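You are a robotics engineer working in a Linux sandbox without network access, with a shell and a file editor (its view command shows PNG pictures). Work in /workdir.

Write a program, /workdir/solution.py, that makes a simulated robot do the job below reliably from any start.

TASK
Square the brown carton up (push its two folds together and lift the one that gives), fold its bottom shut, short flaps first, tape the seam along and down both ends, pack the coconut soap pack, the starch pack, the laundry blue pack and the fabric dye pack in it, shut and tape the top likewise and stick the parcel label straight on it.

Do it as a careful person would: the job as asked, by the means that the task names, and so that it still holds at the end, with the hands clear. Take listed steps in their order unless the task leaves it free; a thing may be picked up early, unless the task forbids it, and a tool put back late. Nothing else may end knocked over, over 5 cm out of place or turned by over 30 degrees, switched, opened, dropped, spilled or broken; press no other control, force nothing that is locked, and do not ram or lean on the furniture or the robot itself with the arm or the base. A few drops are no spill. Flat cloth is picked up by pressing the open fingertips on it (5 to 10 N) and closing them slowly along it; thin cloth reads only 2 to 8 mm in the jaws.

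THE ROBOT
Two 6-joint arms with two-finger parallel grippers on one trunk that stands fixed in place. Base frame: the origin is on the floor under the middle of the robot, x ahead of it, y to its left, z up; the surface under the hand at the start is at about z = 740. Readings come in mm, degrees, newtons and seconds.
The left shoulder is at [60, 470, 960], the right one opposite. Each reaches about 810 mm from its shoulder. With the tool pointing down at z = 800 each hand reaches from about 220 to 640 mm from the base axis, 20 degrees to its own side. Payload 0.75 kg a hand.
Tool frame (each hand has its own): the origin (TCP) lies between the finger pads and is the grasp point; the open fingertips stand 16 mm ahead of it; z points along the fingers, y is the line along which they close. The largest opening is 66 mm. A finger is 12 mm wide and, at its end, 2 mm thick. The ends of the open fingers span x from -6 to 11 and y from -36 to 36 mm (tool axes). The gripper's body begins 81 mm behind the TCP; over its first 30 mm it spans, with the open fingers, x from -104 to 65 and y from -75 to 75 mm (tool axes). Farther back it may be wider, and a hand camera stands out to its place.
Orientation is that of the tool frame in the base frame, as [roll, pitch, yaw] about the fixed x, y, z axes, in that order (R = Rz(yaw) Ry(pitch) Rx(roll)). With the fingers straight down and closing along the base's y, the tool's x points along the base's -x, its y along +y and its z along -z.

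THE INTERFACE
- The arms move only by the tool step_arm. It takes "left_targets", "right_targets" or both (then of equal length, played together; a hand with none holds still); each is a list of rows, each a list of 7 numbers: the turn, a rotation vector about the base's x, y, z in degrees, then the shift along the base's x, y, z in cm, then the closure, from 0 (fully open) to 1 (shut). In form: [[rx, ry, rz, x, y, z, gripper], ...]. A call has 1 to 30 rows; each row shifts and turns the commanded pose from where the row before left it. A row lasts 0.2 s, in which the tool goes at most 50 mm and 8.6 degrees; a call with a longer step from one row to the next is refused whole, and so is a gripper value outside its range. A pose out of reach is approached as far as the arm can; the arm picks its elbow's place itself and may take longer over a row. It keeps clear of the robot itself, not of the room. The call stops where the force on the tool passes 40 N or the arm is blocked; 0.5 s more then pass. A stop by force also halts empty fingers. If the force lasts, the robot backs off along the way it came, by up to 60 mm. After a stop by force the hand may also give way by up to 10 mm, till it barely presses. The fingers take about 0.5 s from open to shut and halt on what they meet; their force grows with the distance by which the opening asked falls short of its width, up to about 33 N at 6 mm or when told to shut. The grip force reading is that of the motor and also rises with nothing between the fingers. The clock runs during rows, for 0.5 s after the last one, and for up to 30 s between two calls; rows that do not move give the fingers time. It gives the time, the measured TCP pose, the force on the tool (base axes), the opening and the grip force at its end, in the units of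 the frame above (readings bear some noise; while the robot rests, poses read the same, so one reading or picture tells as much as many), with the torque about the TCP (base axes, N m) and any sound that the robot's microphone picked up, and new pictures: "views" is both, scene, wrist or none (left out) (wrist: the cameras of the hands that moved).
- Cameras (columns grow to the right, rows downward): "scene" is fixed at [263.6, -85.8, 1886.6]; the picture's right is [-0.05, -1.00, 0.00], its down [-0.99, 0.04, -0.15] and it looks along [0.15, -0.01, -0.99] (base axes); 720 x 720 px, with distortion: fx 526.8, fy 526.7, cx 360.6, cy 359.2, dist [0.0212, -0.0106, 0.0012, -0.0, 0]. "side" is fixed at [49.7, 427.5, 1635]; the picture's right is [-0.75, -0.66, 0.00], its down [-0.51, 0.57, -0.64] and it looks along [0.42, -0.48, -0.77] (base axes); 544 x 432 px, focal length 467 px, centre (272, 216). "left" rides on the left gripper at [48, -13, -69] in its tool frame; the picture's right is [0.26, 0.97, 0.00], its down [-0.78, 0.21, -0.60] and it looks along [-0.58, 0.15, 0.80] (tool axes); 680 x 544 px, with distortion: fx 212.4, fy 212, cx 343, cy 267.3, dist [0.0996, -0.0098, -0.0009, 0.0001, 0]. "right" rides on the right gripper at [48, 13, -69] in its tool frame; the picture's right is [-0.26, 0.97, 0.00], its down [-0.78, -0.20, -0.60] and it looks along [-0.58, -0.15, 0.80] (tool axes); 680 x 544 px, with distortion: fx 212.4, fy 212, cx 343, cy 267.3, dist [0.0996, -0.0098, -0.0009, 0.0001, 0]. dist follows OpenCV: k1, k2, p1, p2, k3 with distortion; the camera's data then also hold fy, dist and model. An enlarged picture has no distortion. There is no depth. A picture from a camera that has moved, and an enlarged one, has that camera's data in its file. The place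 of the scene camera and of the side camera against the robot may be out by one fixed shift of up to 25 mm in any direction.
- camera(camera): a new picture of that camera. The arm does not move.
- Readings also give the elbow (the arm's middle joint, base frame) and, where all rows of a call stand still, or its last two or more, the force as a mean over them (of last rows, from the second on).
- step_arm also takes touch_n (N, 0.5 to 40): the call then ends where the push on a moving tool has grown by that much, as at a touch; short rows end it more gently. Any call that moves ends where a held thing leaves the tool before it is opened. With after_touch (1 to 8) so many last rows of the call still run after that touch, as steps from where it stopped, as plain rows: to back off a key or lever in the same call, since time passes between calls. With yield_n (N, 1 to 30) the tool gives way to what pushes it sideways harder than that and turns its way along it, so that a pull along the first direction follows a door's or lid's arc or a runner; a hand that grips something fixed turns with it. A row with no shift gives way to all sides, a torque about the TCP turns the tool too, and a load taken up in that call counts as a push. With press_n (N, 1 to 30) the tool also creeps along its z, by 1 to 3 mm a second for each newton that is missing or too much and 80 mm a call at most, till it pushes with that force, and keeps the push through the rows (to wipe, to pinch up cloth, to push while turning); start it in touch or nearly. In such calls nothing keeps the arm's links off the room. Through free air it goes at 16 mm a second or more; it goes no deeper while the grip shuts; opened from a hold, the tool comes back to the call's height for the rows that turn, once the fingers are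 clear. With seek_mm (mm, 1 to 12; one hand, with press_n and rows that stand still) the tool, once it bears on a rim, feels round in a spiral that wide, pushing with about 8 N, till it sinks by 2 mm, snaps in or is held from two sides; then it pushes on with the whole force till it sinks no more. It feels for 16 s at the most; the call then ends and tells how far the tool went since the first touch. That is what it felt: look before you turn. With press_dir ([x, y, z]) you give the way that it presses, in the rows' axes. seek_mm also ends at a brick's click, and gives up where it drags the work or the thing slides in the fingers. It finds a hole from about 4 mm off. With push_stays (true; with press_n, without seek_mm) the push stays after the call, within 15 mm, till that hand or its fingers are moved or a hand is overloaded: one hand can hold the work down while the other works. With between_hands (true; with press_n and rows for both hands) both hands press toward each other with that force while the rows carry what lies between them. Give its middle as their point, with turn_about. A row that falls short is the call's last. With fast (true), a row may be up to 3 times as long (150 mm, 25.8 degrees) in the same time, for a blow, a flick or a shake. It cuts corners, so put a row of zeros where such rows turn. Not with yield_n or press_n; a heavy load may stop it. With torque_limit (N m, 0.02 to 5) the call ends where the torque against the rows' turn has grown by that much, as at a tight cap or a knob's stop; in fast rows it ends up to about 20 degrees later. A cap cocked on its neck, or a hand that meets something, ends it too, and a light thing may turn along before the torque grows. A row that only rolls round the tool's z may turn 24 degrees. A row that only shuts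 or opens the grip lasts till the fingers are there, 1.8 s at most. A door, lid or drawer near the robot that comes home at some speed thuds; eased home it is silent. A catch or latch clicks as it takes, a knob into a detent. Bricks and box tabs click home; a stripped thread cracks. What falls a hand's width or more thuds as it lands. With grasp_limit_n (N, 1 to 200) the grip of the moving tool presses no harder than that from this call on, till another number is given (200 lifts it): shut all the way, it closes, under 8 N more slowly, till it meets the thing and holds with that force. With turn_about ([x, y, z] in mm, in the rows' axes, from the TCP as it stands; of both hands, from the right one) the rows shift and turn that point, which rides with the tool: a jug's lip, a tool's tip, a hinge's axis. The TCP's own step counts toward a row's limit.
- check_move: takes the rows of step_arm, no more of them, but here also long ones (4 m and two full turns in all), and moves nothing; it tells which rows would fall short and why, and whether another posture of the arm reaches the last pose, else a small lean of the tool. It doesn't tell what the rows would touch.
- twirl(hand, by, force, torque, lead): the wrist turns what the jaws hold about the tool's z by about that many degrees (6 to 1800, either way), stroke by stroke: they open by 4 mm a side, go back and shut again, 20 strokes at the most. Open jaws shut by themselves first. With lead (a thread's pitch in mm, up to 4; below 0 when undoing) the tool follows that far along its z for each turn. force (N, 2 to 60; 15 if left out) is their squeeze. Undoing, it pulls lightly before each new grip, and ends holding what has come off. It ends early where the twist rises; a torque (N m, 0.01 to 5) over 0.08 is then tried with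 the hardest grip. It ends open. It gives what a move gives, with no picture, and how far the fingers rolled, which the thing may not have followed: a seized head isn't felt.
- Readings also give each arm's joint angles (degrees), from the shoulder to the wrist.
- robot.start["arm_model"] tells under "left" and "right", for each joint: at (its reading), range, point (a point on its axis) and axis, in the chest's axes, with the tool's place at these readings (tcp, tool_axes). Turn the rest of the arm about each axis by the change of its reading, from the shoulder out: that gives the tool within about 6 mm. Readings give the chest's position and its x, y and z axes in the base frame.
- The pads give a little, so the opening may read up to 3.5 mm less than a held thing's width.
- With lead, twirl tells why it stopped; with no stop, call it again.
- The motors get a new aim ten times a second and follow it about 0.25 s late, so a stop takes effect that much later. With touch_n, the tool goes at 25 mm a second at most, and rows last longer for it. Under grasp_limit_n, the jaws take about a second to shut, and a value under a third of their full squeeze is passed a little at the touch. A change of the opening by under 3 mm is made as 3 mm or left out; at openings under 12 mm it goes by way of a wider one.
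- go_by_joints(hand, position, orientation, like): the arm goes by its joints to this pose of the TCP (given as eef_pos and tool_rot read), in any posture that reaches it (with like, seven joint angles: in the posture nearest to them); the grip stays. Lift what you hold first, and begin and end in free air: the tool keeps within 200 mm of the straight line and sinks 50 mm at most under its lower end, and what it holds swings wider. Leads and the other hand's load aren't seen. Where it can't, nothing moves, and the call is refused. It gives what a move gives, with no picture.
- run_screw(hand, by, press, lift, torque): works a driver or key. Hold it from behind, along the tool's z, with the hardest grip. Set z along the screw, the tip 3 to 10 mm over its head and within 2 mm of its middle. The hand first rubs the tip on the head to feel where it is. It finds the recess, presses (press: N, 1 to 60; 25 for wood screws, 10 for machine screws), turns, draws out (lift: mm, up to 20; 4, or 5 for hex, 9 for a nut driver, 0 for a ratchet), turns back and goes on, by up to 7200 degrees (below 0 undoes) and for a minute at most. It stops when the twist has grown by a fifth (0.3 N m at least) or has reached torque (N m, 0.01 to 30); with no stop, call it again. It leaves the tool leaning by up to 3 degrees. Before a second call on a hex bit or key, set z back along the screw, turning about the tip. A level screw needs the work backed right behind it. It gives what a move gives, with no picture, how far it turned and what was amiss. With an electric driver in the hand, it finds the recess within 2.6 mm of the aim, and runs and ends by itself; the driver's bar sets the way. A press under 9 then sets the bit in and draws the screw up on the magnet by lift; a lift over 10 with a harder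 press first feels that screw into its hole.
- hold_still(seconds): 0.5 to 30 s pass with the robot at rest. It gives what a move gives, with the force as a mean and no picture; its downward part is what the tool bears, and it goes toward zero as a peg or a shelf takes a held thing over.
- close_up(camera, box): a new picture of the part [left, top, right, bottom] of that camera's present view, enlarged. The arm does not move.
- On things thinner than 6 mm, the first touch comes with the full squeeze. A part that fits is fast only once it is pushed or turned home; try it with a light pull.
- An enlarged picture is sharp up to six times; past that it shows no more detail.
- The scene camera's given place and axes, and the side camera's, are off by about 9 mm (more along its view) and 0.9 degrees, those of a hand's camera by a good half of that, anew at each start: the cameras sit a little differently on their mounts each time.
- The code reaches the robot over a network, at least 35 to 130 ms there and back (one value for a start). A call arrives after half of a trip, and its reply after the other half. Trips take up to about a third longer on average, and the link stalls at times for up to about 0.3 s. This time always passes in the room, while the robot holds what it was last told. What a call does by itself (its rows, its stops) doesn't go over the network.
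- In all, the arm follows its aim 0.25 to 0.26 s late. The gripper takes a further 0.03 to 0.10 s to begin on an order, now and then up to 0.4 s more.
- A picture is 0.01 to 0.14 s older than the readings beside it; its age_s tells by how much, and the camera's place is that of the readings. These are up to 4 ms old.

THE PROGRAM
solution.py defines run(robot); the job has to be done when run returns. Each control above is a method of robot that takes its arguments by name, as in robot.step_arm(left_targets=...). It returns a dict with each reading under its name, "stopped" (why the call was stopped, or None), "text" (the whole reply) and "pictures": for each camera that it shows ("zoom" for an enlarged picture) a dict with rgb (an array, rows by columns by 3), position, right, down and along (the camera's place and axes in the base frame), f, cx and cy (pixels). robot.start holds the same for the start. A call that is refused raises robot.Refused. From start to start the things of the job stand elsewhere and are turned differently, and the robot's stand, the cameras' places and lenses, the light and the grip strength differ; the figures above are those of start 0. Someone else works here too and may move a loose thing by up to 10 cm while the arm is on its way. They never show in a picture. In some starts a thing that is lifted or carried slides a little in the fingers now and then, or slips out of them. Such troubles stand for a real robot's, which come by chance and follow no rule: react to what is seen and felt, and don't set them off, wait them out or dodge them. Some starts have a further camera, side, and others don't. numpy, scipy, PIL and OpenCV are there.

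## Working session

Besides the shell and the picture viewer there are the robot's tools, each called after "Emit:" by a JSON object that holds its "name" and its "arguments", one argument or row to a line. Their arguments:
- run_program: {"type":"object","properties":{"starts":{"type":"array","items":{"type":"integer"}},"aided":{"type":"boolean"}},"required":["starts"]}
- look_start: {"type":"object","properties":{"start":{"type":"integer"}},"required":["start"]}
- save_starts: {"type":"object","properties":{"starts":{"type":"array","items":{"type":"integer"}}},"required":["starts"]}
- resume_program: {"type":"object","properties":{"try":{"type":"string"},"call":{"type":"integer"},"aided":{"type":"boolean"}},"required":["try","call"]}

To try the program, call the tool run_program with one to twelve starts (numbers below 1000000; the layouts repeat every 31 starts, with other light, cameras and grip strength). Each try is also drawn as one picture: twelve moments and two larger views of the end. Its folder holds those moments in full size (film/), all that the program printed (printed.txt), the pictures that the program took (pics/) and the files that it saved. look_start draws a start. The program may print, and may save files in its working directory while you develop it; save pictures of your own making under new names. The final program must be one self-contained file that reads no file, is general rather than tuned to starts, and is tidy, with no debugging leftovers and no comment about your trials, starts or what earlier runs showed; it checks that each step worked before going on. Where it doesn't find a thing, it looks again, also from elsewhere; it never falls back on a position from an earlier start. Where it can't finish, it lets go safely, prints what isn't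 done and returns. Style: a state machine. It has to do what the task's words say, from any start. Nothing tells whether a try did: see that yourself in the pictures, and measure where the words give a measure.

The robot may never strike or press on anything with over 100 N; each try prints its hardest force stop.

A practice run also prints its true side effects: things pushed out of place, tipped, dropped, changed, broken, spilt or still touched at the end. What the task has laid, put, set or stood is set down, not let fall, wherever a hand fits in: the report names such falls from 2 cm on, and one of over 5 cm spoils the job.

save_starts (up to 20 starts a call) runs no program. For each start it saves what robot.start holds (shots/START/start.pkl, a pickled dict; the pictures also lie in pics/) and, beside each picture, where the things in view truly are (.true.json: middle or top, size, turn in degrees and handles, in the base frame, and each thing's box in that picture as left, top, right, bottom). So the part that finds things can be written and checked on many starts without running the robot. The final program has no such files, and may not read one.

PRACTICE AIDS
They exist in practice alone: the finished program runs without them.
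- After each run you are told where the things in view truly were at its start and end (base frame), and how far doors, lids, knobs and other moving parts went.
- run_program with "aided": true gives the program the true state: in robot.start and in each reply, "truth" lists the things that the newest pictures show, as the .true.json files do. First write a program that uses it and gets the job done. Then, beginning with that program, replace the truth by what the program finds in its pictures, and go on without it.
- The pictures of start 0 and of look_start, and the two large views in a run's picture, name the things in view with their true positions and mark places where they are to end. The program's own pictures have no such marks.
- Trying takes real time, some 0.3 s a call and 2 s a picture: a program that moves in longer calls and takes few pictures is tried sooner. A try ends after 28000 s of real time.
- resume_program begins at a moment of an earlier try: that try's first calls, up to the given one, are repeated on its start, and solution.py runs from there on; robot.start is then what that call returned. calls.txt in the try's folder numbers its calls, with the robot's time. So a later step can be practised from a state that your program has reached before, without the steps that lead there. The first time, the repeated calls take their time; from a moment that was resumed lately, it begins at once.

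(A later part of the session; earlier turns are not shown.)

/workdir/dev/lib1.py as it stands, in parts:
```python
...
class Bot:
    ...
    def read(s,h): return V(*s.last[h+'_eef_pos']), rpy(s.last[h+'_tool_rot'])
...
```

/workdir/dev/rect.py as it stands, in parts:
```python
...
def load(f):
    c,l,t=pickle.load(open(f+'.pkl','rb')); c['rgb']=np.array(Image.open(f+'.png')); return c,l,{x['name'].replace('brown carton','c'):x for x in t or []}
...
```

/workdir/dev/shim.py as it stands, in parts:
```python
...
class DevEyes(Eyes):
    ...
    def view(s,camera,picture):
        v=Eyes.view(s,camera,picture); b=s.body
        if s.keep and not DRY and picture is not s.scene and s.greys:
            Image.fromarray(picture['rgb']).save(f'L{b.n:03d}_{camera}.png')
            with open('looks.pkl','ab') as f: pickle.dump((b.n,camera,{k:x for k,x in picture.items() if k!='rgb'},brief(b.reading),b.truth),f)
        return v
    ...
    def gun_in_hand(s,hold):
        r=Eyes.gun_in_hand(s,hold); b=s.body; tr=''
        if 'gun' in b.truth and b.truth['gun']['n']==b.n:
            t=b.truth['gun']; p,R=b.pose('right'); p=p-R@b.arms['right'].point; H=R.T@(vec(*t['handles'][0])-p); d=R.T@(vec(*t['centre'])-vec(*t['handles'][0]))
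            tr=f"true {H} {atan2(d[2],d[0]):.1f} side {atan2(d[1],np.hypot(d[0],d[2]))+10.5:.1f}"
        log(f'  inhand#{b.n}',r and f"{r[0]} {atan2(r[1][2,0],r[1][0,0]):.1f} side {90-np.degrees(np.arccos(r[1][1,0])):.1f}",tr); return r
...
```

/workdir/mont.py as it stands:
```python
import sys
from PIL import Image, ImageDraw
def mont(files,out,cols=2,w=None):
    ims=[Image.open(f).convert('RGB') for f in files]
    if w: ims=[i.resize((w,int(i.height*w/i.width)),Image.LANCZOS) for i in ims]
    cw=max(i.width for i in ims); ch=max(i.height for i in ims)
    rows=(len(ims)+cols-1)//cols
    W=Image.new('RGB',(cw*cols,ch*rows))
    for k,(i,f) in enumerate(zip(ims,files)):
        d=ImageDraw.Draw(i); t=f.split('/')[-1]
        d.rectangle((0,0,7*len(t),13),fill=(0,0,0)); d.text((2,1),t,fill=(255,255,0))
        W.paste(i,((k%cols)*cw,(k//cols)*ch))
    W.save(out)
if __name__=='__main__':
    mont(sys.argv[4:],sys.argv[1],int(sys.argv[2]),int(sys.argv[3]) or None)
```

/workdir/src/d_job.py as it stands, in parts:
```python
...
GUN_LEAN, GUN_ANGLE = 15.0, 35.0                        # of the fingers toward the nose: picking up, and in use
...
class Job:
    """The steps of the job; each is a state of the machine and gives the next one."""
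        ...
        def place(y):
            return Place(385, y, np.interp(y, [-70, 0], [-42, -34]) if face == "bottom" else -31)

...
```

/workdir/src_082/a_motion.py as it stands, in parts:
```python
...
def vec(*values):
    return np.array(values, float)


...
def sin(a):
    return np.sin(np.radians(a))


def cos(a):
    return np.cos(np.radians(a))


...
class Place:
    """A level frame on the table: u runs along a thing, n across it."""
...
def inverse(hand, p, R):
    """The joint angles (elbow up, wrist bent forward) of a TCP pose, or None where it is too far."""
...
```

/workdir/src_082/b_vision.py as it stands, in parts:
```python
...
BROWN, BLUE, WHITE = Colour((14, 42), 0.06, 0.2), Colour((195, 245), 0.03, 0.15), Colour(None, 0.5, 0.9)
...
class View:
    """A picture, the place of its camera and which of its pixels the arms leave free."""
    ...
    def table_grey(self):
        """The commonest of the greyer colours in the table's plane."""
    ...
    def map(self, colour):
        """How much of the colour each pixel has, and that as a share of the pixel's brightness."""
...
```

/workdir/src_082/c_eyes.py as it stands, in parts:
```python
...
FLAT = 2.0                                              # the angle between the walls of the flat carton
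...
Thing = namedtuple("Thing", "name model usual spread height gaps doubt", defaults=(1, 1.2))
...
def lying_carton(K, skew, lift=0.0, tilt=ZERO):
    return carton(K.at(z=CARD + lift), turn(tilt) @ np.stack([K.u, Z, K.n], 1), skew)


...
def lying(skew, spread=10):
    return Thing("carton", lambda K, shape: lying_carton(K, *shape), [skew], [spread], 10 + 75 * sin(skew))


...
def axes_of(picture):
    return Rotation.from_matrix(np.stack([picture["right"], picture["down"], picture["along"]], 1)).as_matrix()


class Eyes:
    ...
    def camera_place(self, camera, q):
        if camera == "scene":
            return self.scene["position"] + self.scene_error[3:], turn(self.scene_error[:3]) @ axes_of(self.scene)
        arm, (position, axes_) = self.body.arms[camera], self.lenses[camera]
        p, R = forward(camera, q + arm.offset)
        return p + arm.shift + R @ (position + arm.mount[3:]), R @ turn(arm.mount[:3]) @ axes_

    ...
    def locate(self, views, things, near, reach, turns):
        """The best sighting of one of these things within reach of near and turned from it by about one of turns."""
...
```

```bash
cd /workdir && cat src/c_eyes.py
```

```text
# ------------------------------------------------------------------ the things

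LENGTH, WIDTH, CARD, FLAP = 220.0, 150.0, 3.5, 76.5     # the carton between its creases, its card, a flap
LONG_WALL, SHORT_WALL = 101.0, 93.0                     # the walls' heights
END_WALL = LENGTH / 2 + CARD                            # its outer face, from the carton's middle
FLAT = 2.0                                              # the angle between the walls of the flat carton
MIDDLE = {"bottom": 127.0, "top": 52.3}                 # of the walls above the table, with that face up
GUN_ROLL, GUN_ROLLER, GUN_HEIGHT = vec(129.5, 27.3, 0), vec(235, -33, 0), 29.3
PACKS = {"coconut soap pack": ((95, 52, 36), GREEN), "starch pack": ((90, 50, 34), YELLOW),
         "laundry blue pack": ((70, 46, 30), BLUE), "fabric dye pack": ((80, 48, 28), RED)}
TRAY, TRAY_FLOOR = (265, 190, 10), 4.5
LABEL, LABEL_BITE = (114.0, 76.0), 12.0                 # and how far in from its end it is pinched
FEEDER, FEEDER_AHEAD = (120, 118, 75), 27.0             # and how far its middle is beyond the label's

Thing = namedtuple("Thing", "name model usual spread height gaps doubt", defaults=(1, 1.2))
Thing.__doc__ = """What to look for: model(place, shape) gives its parts, and shape lies within about spread of usual.

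Its colour shows at about height, with gaps up to that wide; a sighting may leave its place in that much doubt."""


class Sighting(namedtuple("Sighting", "thing place shape doubt support")):
    """Where a thing was seen, how uncertain that is, and the share of its outline in view that agrees."""

    def sure(self):
        return self.support > 0.55 and self.doubt < self.thing.doubt


def carton(origin, frame, skew, upper=(0, 0, 0, 0), lower=0):
    """The carton's walls and flaps; origin is the middle of a long wall's inner face, the frame's z the tube's axis."""
    u, n, w = frame.T
    across = (u * cos(skew) + n * sin(skew)) * WIDTH
    hinges = [origin - u * LENGTH / 2, origin + u * LENGTH / 2, origin + u * LENGTH / 2 + across, origin - u * LENGTH / 2 + across]
    parts = []
    for a, b, height, angle in zip(hinges, hinges[1:] + hinges[:1], (LONG_WALL, SHORT_WALL) * 2, upper):
        along = unit(b - a)
        inward = n * (along @ u) - u * (along @ n)
        parts.append(cuboid(a - w * height / 2, b - a, w * height, -inward * CARD))
        for end, fold in ((w, angle), (-w, lower)):
            reach, normal = end * cos(fold) + inward * sin(fold), end * sin(fold) - inward * cos(fold)
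            root = a + along * 2.5 + end * height / 2 - (inward + normal) * CARD / 2
            parts.append(cuboid(root, b - a - along * 5, reach * FLAP, normal * CARD))
    return [(BROWN, part) for part in parts]


def lying_carton(K, skew, lift=0.0, tilt=ZERO):
    return carton(K.at(z=CARD + lift), turn(tilt) @ np.stack([K.u, Z, K.n], 1), skew)


def standing_carton(K, face, skew, flaps):
    """The flaps' angles go round from the long one on the -n side."""
    origin = K.at(-cos(skew) * WIDTH / 2, -sin(skew) * WIDTH / 2, MIDDLE[face])
    return carton(origin, yaw(K.heading), skew, flaps, 90 if face == "top" else 0)


def tape_gun(origin, frame):
    """Its handle, roll and hub; origin is in the handle, the frame's x runs to the nose and its z along the roll's axis."""
    handle = cuboid(origin + frame @ vec(-58, -9.7, -14.5), *(frame * [127, 19.4, 29]).T)
    middle = origin + frame @ GUN_ROLL
    return [(BLUE, handle), (BROWN, cylinder(middle, frame, 53.4, 24.6)),
            (BLUE, cylinder(middle + frame[:, 2] * 24.4, frame, 36.8, 0.1))]


def upright_box(P, size, foot, colour):
    return [(colour, cuboid(P.at(-size[0] / 2, -size[1] / 2, foot), P.u * size[0], P.n * size[1], Z * size[2]))]


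def lying(skew, spread=10):
    return Thing("carton", lambda K, shape: lying_carton(K, *shape), [skew], [spread], 10 + 75 * sin(skew))


def standing(face, short, long, spread=6):
    """The carton with that face up and its upper flaps folded in by about these angles."""
    loose = face == "bottom" and short < 45
    return Thing("carton", lambda K, shape: standing_carton(K, face, shape[0], shape[1:]),
                 [90, long, short, long, short], [6 if loose else 1.5, *[spread] * 4], MIDDLE[face] + 20)


def lying_pack(name):
    size, colour = PACKS[name]
    return Thing(name, lambda P, shape: upright_box(P, np.subtract(size, [2.5, 1.5, 0]), TRAY_FLOOR, colour), [], [], size[2], 45)


def held_label(height, slope):
    """The label hanging from fingertips at that height; its shape is its slope and its bank."""
    def model(P, shape):
        along, across, normal = (yaw(P.heading) @ pitch(shape[0]) @ turn(X * shape[1])).T
        corner = P.at(z=height) - along * LABEL_BITE - across * LABEL[1] / 2
        return [(WHITE, cuboid(corner, along * LABEL[0], across * LABEL[1], normal * 0.2))]

    return Thing("label", model, [slope, 0], [6, 8], height - 40, doubt=2.5)


def flat_label(height):
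    return Thing("label", lambda P, shape: upright_box(P, (*LABEL, 0.2), height, WHITE), [], [], height)


LYING_GUN = Thing("tape gun", lambda G, shape: tape_gun(G.at(z=GUN_HEIGHT), yaw(G.heading)), [], [], 45)


def arm_parts(arm, q, opening):
    """Convex bodies that cover an arm: its fingers, then its hand, links and load."""
    elbow, wrist, R, _ = links(arm.hand, q + arm.offset)
    elbow, wrist = elbow + arm.shift, wrist + arm.shift
    tcp = wrist + R[:, 2] * HAND
    rims = [(-10, 15, 6, 20), (-20, 24, 30, -30), (-30, 34, 46, -81)]
    fingers = [tcp + np.array([(x, side * (opening / 2 + y), z) for back, front, thick, z in rims
                               for x in (back, front) for y in (-3, thick)]) @ R.T for side in (1, -1)]
    ball = np.concatenate([np.eye(3), -np.eye(3), (CORNERS - 0.5) * 1.2]) * 58
    return fingers, [tcp + HULL @ R.T * 1.12, np.concatenate([wrist + ball, elbow + ball]),
                     np.concatenate([elbow + ball, SHOULDER[arm.hand] + ball]),
                     np.concatenate([wrist + ball, tcp - R[:, 2] * 130 + ball]), *[tcp + part @ R.T for part in arm.load]]


def axes_of(picture):
    return Rotation.from_matrix(np.stack([picture["right"], picture["down"], picture["along"]], 1)).as_matrix()


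class Eyes:
    """The cameras, their calibration against the arms, and the finding of things."""

    def __init__(self, body):
        self.body = body
        pictures = body.reading["pictures"]
        self.scene = pictures["scene"]
        self.scene_error = np.zeros(6)
        self.lenses, self.greys = {}, {}
        for hand in HANDS:
            R = Rotation.from_euler("xyz", body.reading[hand + "_tool_rot"], degrees=True).as_matrix()
            self.lenses[hand] = R.T @ (pictures[hand]["position"] - body.reading[hand + "_eef_pos"]), R.T @ axes_of(pictures[hand])
        self.greys = {camera: self.view(camera, pictures[camera]).table_grey() for camera in ("scene", *HANDS)}
        self.overview = self.view("scene", self.scene)

    def camera_place(self, camera, q):
        if camera == "scene":
            return self.scene["position"] + self.scene_error[3:], turn(self.scene_error[:3]) @ axes_of(self.scene)
        arm, (position, axes_) = self.body.arms[camera], self.lenses[camera]
        p, R = forward(camera, q + arm.offset)
        return p + arm.shift + R @ (position + arm.mount[3:]), R @ turn(arm.mount[:3]) @ axes_

    def view(self, camera, picture):
        body = self.body
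        q = None if camera == "scene" else body.joints(camera)
        view = View(camera, picture, *self.camera_place(camera, q))
        view.joints = q
        loaded = camera in HANDS and body.arms[camera].weight      # then the load is in front of the other arm
        for hand in [camera] if loaded else HANDS:
            fingers, rest = arm_parts(body.arms[hand], body.joints(hand), body.opening(hand))
            for part in fingers + (rest[1:3] if hand == camera else rest):
                view.hide(part)
        view.grey = self.greys.get(camera, view.grey)
        return view

    def look(self, cameras, target, extent):
        """New views; that of the scene camera is enlarged to show extent mm round the target."""
        views = []
        for camera in cameras:
            if camera == "scene":
                size = np.array(self.overview.rgb.shape[1::-1])
                half = min(self.scene["f"] * extent / np.linalg.norm(target - self.overview.position), size.min() / 2)
                middle = np.clip(self.overview.project(target), half, size - half)
                reply = self.body.call("close_up", camera=camera, box=[int(v) for v in (*middle - half, *middle + half)])
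                views.append(self.view(camera, reply["pictures"]["zoom"]))
            else:
                views.append(self.view(camera, self.body.call("camera", camera=camera)["pictures"][camera]))
        return views

    def refine(self, views, thing, place, shape, reaches=(24, 14, 8, 5, 4)):
        found = fit(views, lambda x: thing.model(Place(*x[:3]), x[3:]), [*place.centre[:2], place.heading, *shape],
                    [30, 30, 12, *thing.spread], reaches, 6 if thing.name == "carton" else 3)
        return Sighting(thing, Place(*found.values[:3]), found.values[3:], found.doubt[:3].max(), found.support)

    def locate(self, views, things, near, reach, turns):
        """The best sighting of one of these things within reach of near and turned from it by about one of turns."""
        sightings = []
        for thing in things:
            places = search(views, lambda P: thing.model(P, thing.usual), near, reach, turns, thing.height, gaps=thing.gaps)
            while places:
                sightings.append(self.refine(views, thing, places[0], thing.usual))
                if sightings[-1].support > 0.85 and sightings[-1].sure():
                    return sightings[-1]
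                places = [P for P in places if abs(wrap(P.heading - places[0].heading, 180)) > 30]
        return max(sightings, key=lambda sighting: np.nan_to_num(sighting.support))

    def gun_in_hand(self, before):
        """The gun's handle and axes in the right tool's frame, where its axes were before; None if it isn't there."""
        p, R = self.body.pose("right")
        tcp, views = p - R @ self.body.arms["right"].point, self.look(["right"], p, 0)

        def held(along, up, swung, prised=0, rolled=0, aside=0):
            """It slides and swings between the pads; the other ways to move are the jaws' give, which doesn't last."""
            frame = pitch(swung) @ before @ yaw(prised) @ turn(X * rolled)
            return frame @ (vec(along, aside, up) - GUN_GRIP), frame

        def model(values):
            handle, frame = held(*values)
            return tape_gun(tcp + R @ handle, R @ frame)

        found = fit(views, model, np.zeros(6), [8, 8, 6, 3, 1.5, 1], (24, 16, 10, 6, 4, 3), 3)
        return held(*found.values[:3]) if found.support > 0.5 else None

    def bare_seam(self, K, height):
        """Whether the gap between the shut flaps shows anywhere as a dark line."""
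        view = self.look(["scene"], K.at(z=height), 150)[0]
        pixels = view.project(K.placed(np.moveaxis(np.mgrid[-102:102, -24:25, height:height + 1], 0, -1)[:, :, 0]))
        light = sample(view.rgb, pixels).sum(2).reshape(17, 12, -1).mean(1)
        dip = 1 - light / np.maximum(cv2.morphologyEx(light, cv2.MORPH_CLOSE, np.ones((1, 11))), 1)
        clear = sample(view.free, pixels).reshape(17, -1).min(1) > 0.99
        return (dip[clear, 8:-8] > 0.1).any()

    def tape_contrast(self, view, K, end, height):
        """How much the middle of an end wall differs in colour, at that height, from the bare card on either side."""
        across, up = np.meshgrid(np.arange(-56, 57, 2.0), height + np.arange(-4, 5, 2.0))
        pixels = view.project(K.placed(np.stack([np.full_like(up, end * END_WALL), across, up], -1)))
        colours = np.log(sample(view.rgb, pixels) + 8)
        left, strip, right = (np.median(colours[np.abs(across - middle) <= 12], 0) for middle in (-44, 0, 44))
        return np.linalg.norm(strip - (left + right) / 2)

    def sight_flat(self, view, K, close=False):
        """The flat carton's edges in one picture, close to K or wherever the camera's error puts them; None if unclear."""
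        if not close:
            K = search([view], lambda K: lying_carton(K, FLAT), K, 70, range(-9, 10, 3), 10, 4)[0]
        found = fit([view], lambda x: lying_carton(Place(*x[:3]), FLAT, x[3], vec(*x[4:], 0)),
                    [*K.centre[:2], K.heading, 0, 0, 0], [30, 30, 6, 15, 4, 4], (30, 20, 12, 8, 5, 3)[2 * close:])
        return found.edges[0] if found.support > (0.6 if close else 0.7) else None

    def calibrate(self, K, views):
        """Learns how the arms and cameras sit from the clearest views of the flat carton, then from all that agree."""
        edges = [e for e in (self.sight_flat(view, K) for view in views) if e]
        for least in (2, 5):
            cameras = [e.view.camera for e in edges]
            if "scene" not in cameras or min(map(cameras.count, HANDS)) < least:
                raise Trouble("the cameras did not see enough of the carton")
            left_over, K = self.adjust(K, views, edges)
            edges = [e for e in (self.sight_flat(view, K, True) for view in views) if e]
        if left_over > 1.2:
            raise Trouble("the cameras do not agree on the carton")
        self.overview = self.view("scene", self.scene)
        return K

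    def adjust(self, K, views, edges):
        """Fits the arms' offsets and the cameras' places to the flat carton's edges; gives the misfit left, in mm."""
        arms = [self.body.arms[hand] for hand in HANDS]
        spread = vec(*[*[1.5] * 3, *[3] * 3, 10, 10, 3, *[0.5] * 3, *[3] * 3, 0.5] * 2, *[0.7] * 3, *[15] * 3, 0.5, 40, 40, 5)

        def errors(scaled):
            x = scaled * spread
            for arm, own in zip(arms, (x[:16], x[16:32])):
                arm.offset, arm.shift, arm.mount = own[:6], own[6:9], own[9:15]
            self.scene_error = x[32:38]
            blur = {"left": x[15], "right": x[31], "scene": x[38]}
            for view in views:
                view.position, view.axes = self.camera_place(view.camera, view.joints)
            halo = np.concatenate([blur[e.view.camera] * e.scale for e in edges])
            return misfit(edges, lying_carton(K.moved(*x[39:]), FLAT)) + halo

        def residuals(scaled, width):
            off = errors(scaled)
            return np.concatenate([off / np.sqrt(1 + np.abs(off) / width) / 3, scaled])

        scaled = np.zeros(len(spread))
        for width in (100, 1):
            scaled = least_squares(residuals, scaled, args=(width,), max_nfev=12, ftol=1e-3).x
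        return np.median(np.abs(errors(scaled))), K.moved(*(scaled * spread)[39:])
```

```bash
cd /workdir && python3 mont.py v/a.png 3 500 runs/082_start134/pics/000_scene.png runs/082_start134/pics/005_zoom.png runs/082_start134/pics/000_left.png; cat runs/082_start134/pics/005_zoom.json | cut -c1-500; ls shots | tr '\n' ' '
```

```text
{"position": [92.2, 20.1, 1872.7], "right": [-0.0343, -0.9994, 0.0], "down": [-0.9584, 0.0329, -0.2834], "along": [0.2832, -0.0097, -0.959], "f": 964.4, "cx": 388.5, "cy": 381.6, "age_s": 0.036}
0 1 10 11 12 13 14 15 16 17 18 19 2 20 21 22 23 24 25 26 27 28 29 3 30 4 5 6 7 8 9 
```

View /workdir/v/a.png

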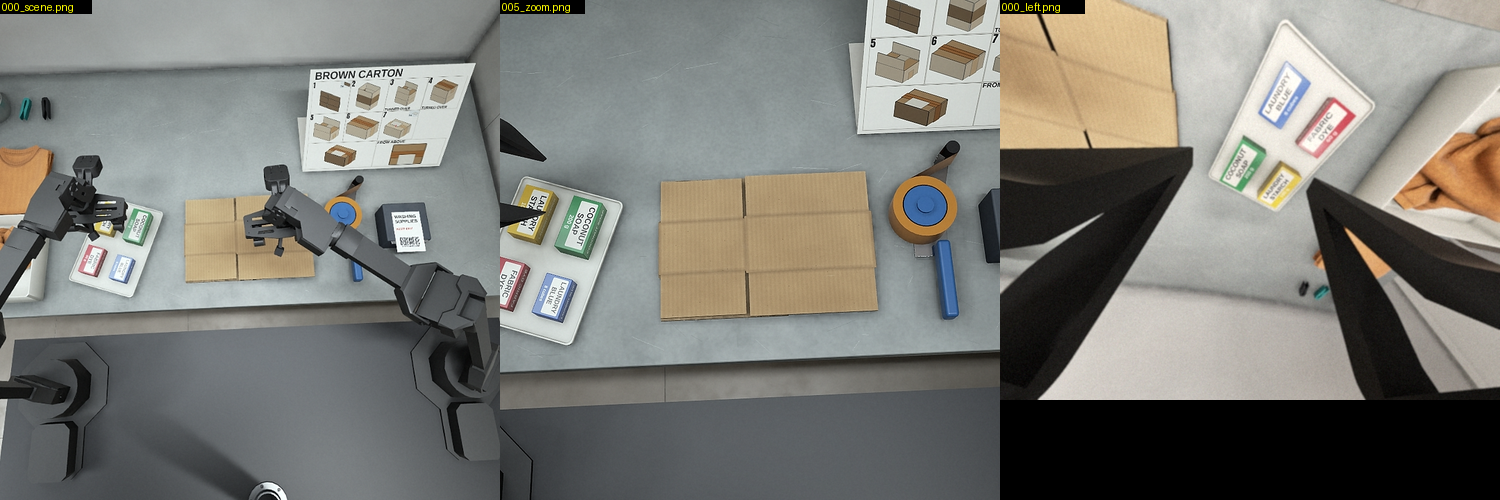

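Emit:
{"name": "save_starts", "arguments": {
  "starts": [134,128]
}}

```text
shots/134: start.pkl, pics/000_scene.true.json, pics/000_right.true.json, pics/000_left.true.json, pics/000_side.true.json
shots/128: start.pkl, pics/000_scene.true.json, pics/000_right.true.json, pics/000_left.true.json, pics/000_side.true.json
```

```bash
cd /workdir && cat > dev/first.py <<'EOF'
"""the first look for the flat carton, from a run's saved pictures"""
import sys,pickle,json
W='/workdir'; exec(''.join(open(W+f'/src/{n}.py').read() for n in ('a_motion','b_vision','c_eyes','d_job')))
from PIL import Image
np.set_printoptions(precision=2,suppress=True,linewidth=200)
def pic(path):
    d=json.load(open(path+'.json')); d={k:np.array(v) if isinstance(v,list) else v for k,v in d.items()}; d['rgb']=np.array(Image.open(path+'.png').convert('RGB')); return d
def job_of(st):
    class R: start=pickle.load(open(f'{W}/shots/{st}/start.pkl','rb'))
    return Job(R)
if __name__=='__main__':
    job=job_of(134); e=job.eyes; print(e.greys)
    p=pic(W+'/runs/082_start134/pics/005_zoom'); v=View('scene',p,*e.camera_place('scene',None)); v.grey=e.greys['scene']
    rgb=v.rgb/v.grey; hsv=cv2.cvtColor(rgb.astype('f4'),cv2.COLOR_RGB2HSV)
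    print('card',v.rgb[330:360,400:480].mean((0,1)),np.percentile(hsv[270:440,370:520,0],[5,50,95]),np.percentile(v.map(BROWN)[1][270:440,370:520],[5,50,95]),'table',v.rgb[150:200,300:400].mean((0,1)),v.map(BROWN)[1][150:200,300:400].mean())
    s=e.locate([v],[lying(FLAT,.2)],Place(450,40,-90),(150,240),range(-48,49,4)); print(s.place.centre,s.place.heading,s.doubt,s.support)
    Image.fromarray((np.clip(v.map(BROWN)[1]/.3,0,1)*255).astype('u1')).save(W+'/v/b.png')
EOF
python3 dev/first.py
```

```text
{'scene': array([166.23, 175.51, 175.26], dtype=float32), 'left': array([192.4 , 192.92, 187.93], dtype=float32), 'right': array([210.28, 209.81, 207.35], dtype=float32)}
card [172.04 147.99 111.06] [30.44 31.26 32.08] [0.21 0.22 0.23] table [142.55 152.08 152.3 ] 0.0
[465.07  93.4  740.  ] -89.30399858445173 0.26977032744730317 0.5460526315789473
```

```bash
cd /workdir && ls runs/082_start128/film runs/082_start128/pics | tr '\n' ' ' | cut -c1-3000 | sed 's/[0-9]*_[a-z]*.json //g'; echo; sed -n '190,225p' runs/082_start128/calls.txt | tr '\n' ';'
```

```text
runs/082_start128/film: 00_0s.png 01_27s.png 02_52s.png 03_75s.png 04_105s.png 05_128s.png 06_165s.png 07_198s.png 08_250s.png 09_318s.png 10_381s.png 11_464s.png  runs/082_start128/pics: 000_left.png 000_right.png 000_scene.png 000_side.png 005_zoom.png 006_zoom.png 009_left.png 012_left.png 014_left.png 017_left.png 019_left.png 023_left.png 026_left.png 028_left.png 031_zoom.png 036_right.png 039_right.png 041_right.png 044_right.png 046_right.png 049_right.png 052_right.png 054_right.png 057_zoom.png 060_zoom.png 061_left.png 062_zoom.png 063_left.png 065_zoom.png 066_left.png 067_zoom.png 068_left.png 072_zoom.png 073_right.png 075_zoom.png 076_right.png 079_zoom.png 080_left.png 081_right.png 084_zoom.png 085_left.png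 086_right.png 087_zoom.png 110_zoom.png 111_left.png 112_right.png 113_zoom.png 114_left.png 115_right.png 117_zoom.png 118_right.png 121_zoom.png 122_left.png 123_right.png 125_right.png 137_zoom.png 138_right.png 141_zoom.png 142_left.png 143_right.png 144_zoom.png 163_zoom.png 164_left.png 165_right.png 167_zoom.png 168_right.png 180_zoom.png 181_left.png 182_right.png 184_zoom.png 185_left.png 186_right.png 199_zoom.png 200_left.png 201_right.png 203_zoom.png 204_left.png 205_right.png 212_zoom.png 213_left.png 214_right.png 217_zoom.png 218_right.png 221_right.png 231_right.png 233_zoom.png 234_left.png 239_right.png 244_right.png 249_right.png 254_zoom.png 255_right.png 257_zoom.png 258_right.png 260_zoom.png 261_right.png 263_zoom.png 264_right.png 267_zoom.png 268_right.png 270_zoom.png 271_rig

190 366.2 s step_arm;191 367.3 s step_arm;192 368.5 s step_arm;193 371.4 s step_arm;194 372.4 s step_arm;195 374.6 s step_arm;196 374.6 s camera;197 378.6 s step_arm;198 378.7 s close_up;199 378.8 s camera;200 380.9 s step_arm;201 383.2 s step_arm;202 387.9 s step_arm;203 387.9 s camera;204 390.5 s step_arm;205 391.2 s step_arm;206 392.0 s step_arm;207 392.7 s step_arm;208 392.8 s camera;209 396.0 s step_arm;210 399.6 s step_arm;211 403.7 s step_arm;212 403.8 s camera;213 407.7 s step_arm;214 409.8 s step_arm;215 410.6 s go_by_joints;216 413.1 s step_arm;217 413.2 s close_up;218 413.2 s camera;219 417.3 s step_arm;220 417.3 s close_up;221 417.4 s camera;222 422.0 s step_arm;223 422.0 s close_up;224 422.1 s camera;225 424.7 s step_arm;
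```

View /workdir/runs/082_start128/film.png

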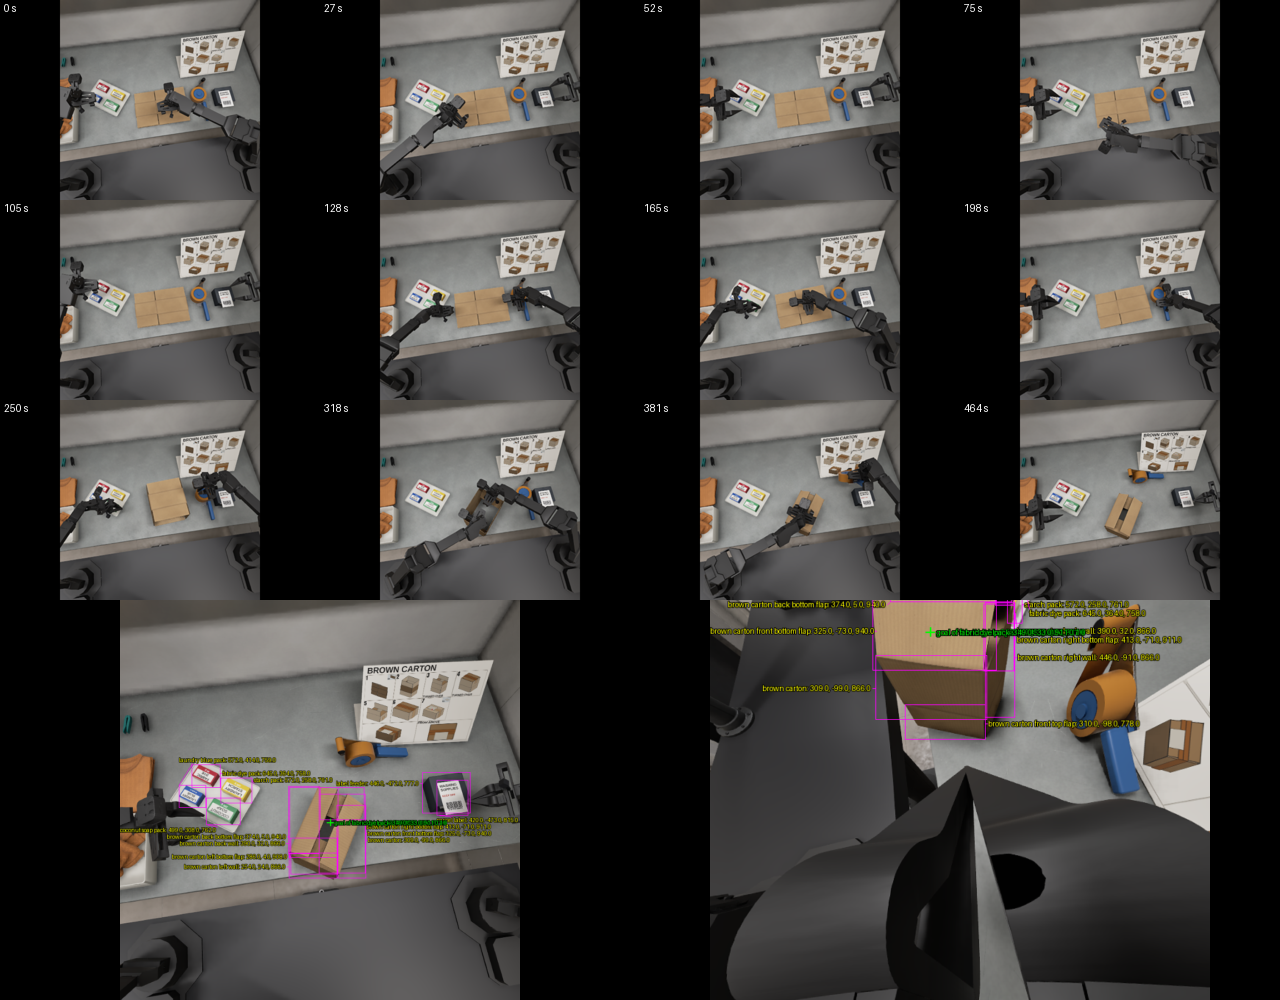

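```bash
cd /workdir && R=runs/082_start128; python3 mont.py v/a.png 3 520 $R/pics/231_right.png $R/pics/239_right.png $R/pics/244_right.png $R/pics/249_right.png $R/pics/254_zoom.png $R/pics/255_right.png; sed -n '170,200p' $R/calls.txt | tr '\n' ';'
```

```text
170 331.2 s close_up;171 331.2 s camera;172 331.3 s camera;173 332.8 s step_arm;174 339.0 s step_arm;175 343.6 s hold_still;176 346.1 s step_arm;177 349.5 s step_arm;178 349.5 s close_up;179 349.6 s camera;180 349.6 s camera;181 351.1 s step_arm;182 354.7 s step_arm;183 354.7 s close_up;184 354.8 s camera;185 361.4 s step_arm;186 361.4 s camera;187 363.9 s step_arm;188 364.7 s step_arm;189 365.4 s step_arm;190 366.2 s step_arm;191 367.3 s step_arm;192 368.5 s step_arm;193 371.4 s step_arm;194 372.4 s step_arm;195 374.6 s step_arm;196 374.6 s camera;197 378.6 s step_arm;198 378.7 s close_up;199 378.8 s camera;200 380.9 s step_arm;
```

View /workdir/v/a.png

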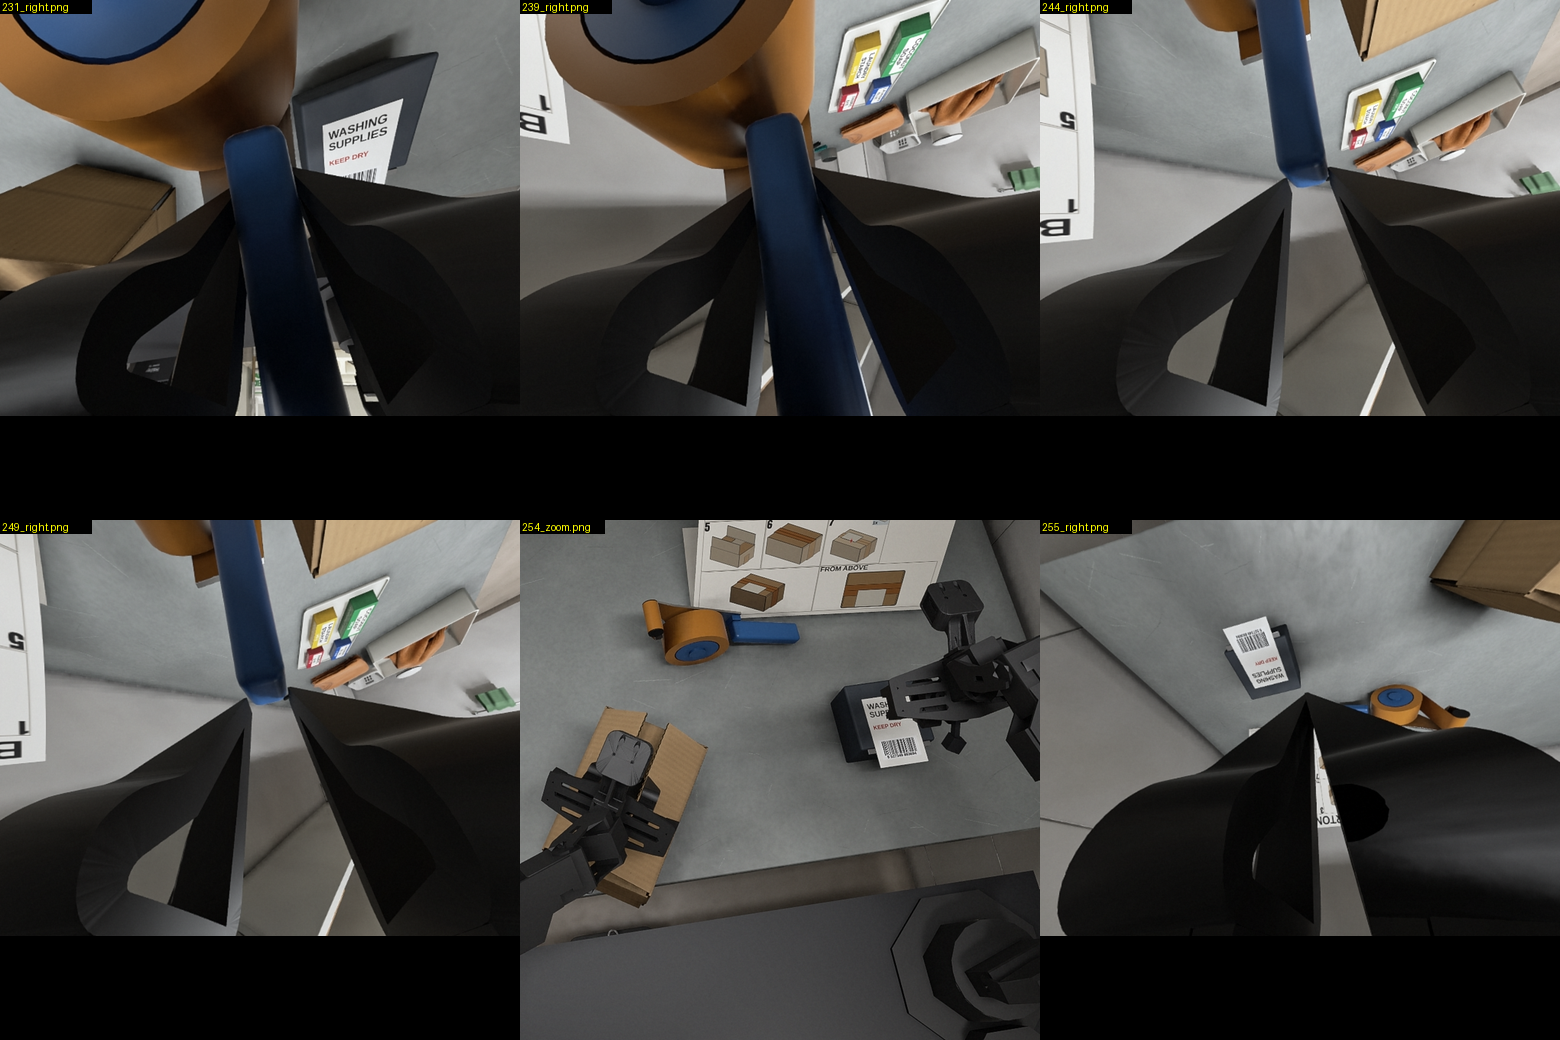

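```bash
cd /workdir && cat > /tmp/h.py <<'EOF'
exec(open('/workdir/dev/first.py').read().split("if __name__")[0])
import glob,os
def job_from(run):
    pics={c:pic(f'{run}/pics/000_{c}') for c in ('scene','left','right')}
    job=job_of(128); return job
job=job_of(128); e=job.eyes; b=job.body
A=np.stack([vec(cos(GUN_ANGLE), 0, sin(GUN_ANGLE)), -Y, vec(sin(GUN_ANGLE), 0, -cos(GUN_ANGLE))], 1)
_fit=fit
def fit(*a,**k):
    f=_fit(*a,**k); print('   ',f.values,'support %.2f'%f.support,'tried',[x.tried for x in f.edges]); return f
for n in (231,239,244,249):
    p=pic(f'{W}/runs/082_start128/pics/{n}_right'); R=axes_of(p)@e.lenses['right'][1].T; tcp=p['position']-R@e.lenses['right'][0]
    q=inverse('right',tcp,R); b.reading=dict(b.reading); b.reading['right_joint angles']=list(np.insert(q,2,0)); b.reading['right_grip_width']=22; b.arms['right'].weight=4.5
    e.look=lambda *a:[e.view('right',p)]
    print(n,tcp); print('  ->',e.gun_in_hand(A) is not None)
EOF
python3 /tmp/h.py; grep -h "inhand" runs/08[01]_start*/log.txt | grep -vc true; grep -n "inhand" -B3 -A6 dev/shim.py | cut -c1-200 | head -30
```

```text
231 [ 492.74 -370.73  962.61]
    [ 1.58 13.28 -7.41 -4.35  0.21 -0.36] support 0.78 tried [60, 35]
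  -> True
239 [ 518.84 -138.12 1127.57]
    [  5.75  12.03 -15.93  -3.88   0.14  -0.71] support 0.81 tried [82, 47]
  -> True
244 [ 524.34 -140.5  1059.4 ]
    [ 0.9  -0.29 -0.37  0.79 -0.06  0.08] support 0.00 tried [63, 36]
  -> False
249 [ 521.82 -137.04 1062.67]
    [-0.83 -1.12 -0.38  0.17 -0.01  0.02] support 0.00 tried [64, 37]
  -> False
0
109-        if 'gun' in b.truth and b.truth['gun']['n']==b.n:
110-            t=b.truth['gun']; p,R=b.pose('right'); p=p-R@b.arms['right'].point; H=R.T@(vec(*t['handles'][0])-p); d=R.T@(vec(*t['centre'])-vec(*t['handles'][0]))
111-            tr=f"true {H} {atan2(d[2],d[0]):.1f} side {atan2(d[1],np.hypot(d[0],d[2]))+10.5:.1f}"
112:        log(f'  inhand#{b.n}',r and f"{r[0]} {atan2(r[1][2,0],r[1][0,0]):.1f} side {90-np.degrees(np.arccos(r[1][1,0])):.1f}",tr); return r
113-Body_,Eyes_=Body,Eyes
114-def boot(robot,state):
115-    if state:
116-        def off(c):
117-            b=c[1].body; b.reading=robot.start
118-            if hasattr(b,'stamp'): return abs(b.stamp-robot.start['t'])+np.abs(b.stampq-b.joints('right')).sum()
```

```bash
cd /workdir && cat > /tmp/f.py <<'EOF'
exec(open('/workdir/dev/first.py').read().split("if __name__")[0])
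import glob,os
job=job_of(128); e=job.eyes
NEW=Thing("carton", lambda K, shape: lying_carton(K, FLAT, *shape), [0], [20], 12)
rows=[]
for run in sorted(glob.glob(W+'/runs/07[49]_*')+glob.glob(W+'/runs/08[02]_*')):
    z=sorted(glob.glob(run+'/pics/*_zoom.png'))
    if not z: continue
    e.scene=pic(run+'/pics/000_scene'); v0=View('scene',e.scene,*e.camera_place('scene',None))
    v=View('scene',pic(z[0][:-4]),*e.camera_place('scene',None)); v.grey=v0.table_grey()
    a=e.locate([v],[lying(FLAT,.2)],Place(450,40,-90),(150,240),range(-48,49,4)); c=e.locate([v],[NEW],Place(450,40,-90),(150,240),range(-48,49,4))
    rows.append((round(a.support,2),round(c.support,2),round(c.doubt,2),round(c.shape[0]),os.path.basename(run)))
for r in sorted(rows)[:10]: print(r)
print(len(rows),'new min',min(r[1] for r in rows),'max doubt',max(r[2] for r in rows),'lift',min(r[3] for r in rows),max(r[3] for r in rows))
EOF
time python3 /tmp/f.py
```

```text
(np.float64(0.55), np.float64(1.0), np.float64(0.35), 24, '082_start134')
(np.float64(0.57), np.float64(1.0), np.float64(0.2), -23, '079_start116')
(np.float64(0.58), np.float64(0.97), np.float64(0.31), -19, '079_start113')
(np.float64(0.59), np.float64(1.0), np.float64(0.22), 29, '082_start130')
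(np.float64(0.6), np.float64(1.0), np.float64(0.21), 28, '074_start99')
(np.float64(0.64), np.float64(1.0), np.float64(0.37), 18, '074_start97')
(np.float64(0.64), np.float64(1.0), np.float64(0.48), -17, '080_start105')
(np.float64(0.65), np.float64(1.0), np.float64(0.47), -17, '079_start105')
(np.float64(0.68), np.float64(1.0), np.float64(0.23), 17, '074_start104')
(np.float64(0.76), np.float64(0.99), np.float64(0.34), 14, '080_start121')
48 new min 0.87 max doubt 0.56 lift -23 29
real	0m17.542s
user	0m17.497s
sys	0m0.264s
```

```bash
cd /workdir && wc -l src/*.py && cat v/ed.py && cat mk.py && grep -n "lying\b\|lying(\|lying_carton\|FLAT" src/*.py | head -50
```

```text
   428 src/a_motion.py
   216 src/b_vision.py
   265 src/c_eyes.py
  1089 src/d_job.py
    21 src/e_machine.py
  2019 total
def sub(f,a,b,n=1):
    s=open(f).read(); assert s.count(a)>=1,(f,a)
    if n: assert s.count(a)==n,(a,s.count(a))
    open(f,'w').write(s.replace(a,b))
A,B,C,D,M='src/a_motion.py','src/b_vision.py','src/c_eyes.py','src/d_job.py','src/e_machine.py'
"""mk.py exp.py [run call]...: builds solution.py from src + shim + experiment (+ saved states for resumes)"""
import sys,pickle,base64,glob,os,zlib
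def build(exp): return ''.join(open(f).read() for f in sorted(glob.glob('src/*.py'))+['dev/shim.py'])+open(exp).read()
if __name__=='__main__':
    src=build(sys.argv[1]); A=sys.argv[2:]
    if A:
        st=[pickle.load(open((f'runs/{r}' if os.path.isdir(f'runs/{r}') else glob.glob(f'runs/{r}*')[0])+'/states.pkl','rb'))[int(c)] for r,c in zip(A[::2],A[1::2])]
        src+=f"import zlib\nSTATE=pickle.loads(zlib.decompress(base64.b64decode({base64.b64encode(zlib.compress(pickle.dumps(st)))!r})))\n"
    open('solution.py','w').write(src)
src/c_eyes.py:8:FLAT = 2.0                                              # the angle between the walls of the flat carton
src/c_eyes.py:47:def lying_carton(K, skew, lift=0.0, tilt=ZERO):
src/c_eyes.py:69:def lying(skew, spread=10):
src/c_eyes.py:70:    return Thing("carton", lambda K, shape: lying_carton(K, *shape), [skew], [spread], 10 + 75 * sin(skew))
src/c_eyes.py:223:            K = search([view], lambda K: lying_carton(K, FLAT), K, 70, range(-9, 10, 3), 10, 4)[0]
src/c_eyes.py:224:        found = fit([view], lambda x: lying_carton(Place(*x[:3]), FLAT, x[3], vec(*x[4:], 0)),
src/c_eyes.py:256:            return misfit(edges, lying_carton(K.moved(*x[39:]), FLAT)) + halo
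src/d_job.py:39:    """How much too near the gun lying at G is to the carton standing at K."""
src/d_job.py:44:    """The poses that square up the carton lying at K.
src/d_job.py:136:        """Looks for the lying tape gun; where someone else has moved it, that is where it belongs from now on."""
src/d_job.py:244:        K = self.find([lying(FLAT, 0.2)], Place(450, 40, -90), (150, 240), range(-48, 49, 4),
src/d_job.py:290:        K = self.find_carton(lying(FLAT, 0.2), lying(20), lying(50)).place
src/d_job.py:396:        if self.find_carton(lying(83), lying(50), lying(20), lying(FLAT, 0.2), near=K.moved(slide)).shape[0] < 70:
src/d_job.py:525:        """Takes the lying tape gun by its handle and slides it to the goal."""
src/d_job.py:549:        """The waypoints that raise the handle of the gun lying at G, with its nose on the table, and then lift it.
src/d_job.py:1033:            seen = self.find_carton(lying(FLAT, 0.2), lying(20), lying(50), lying(83), standing("bottom", 0, 0, 3))
```

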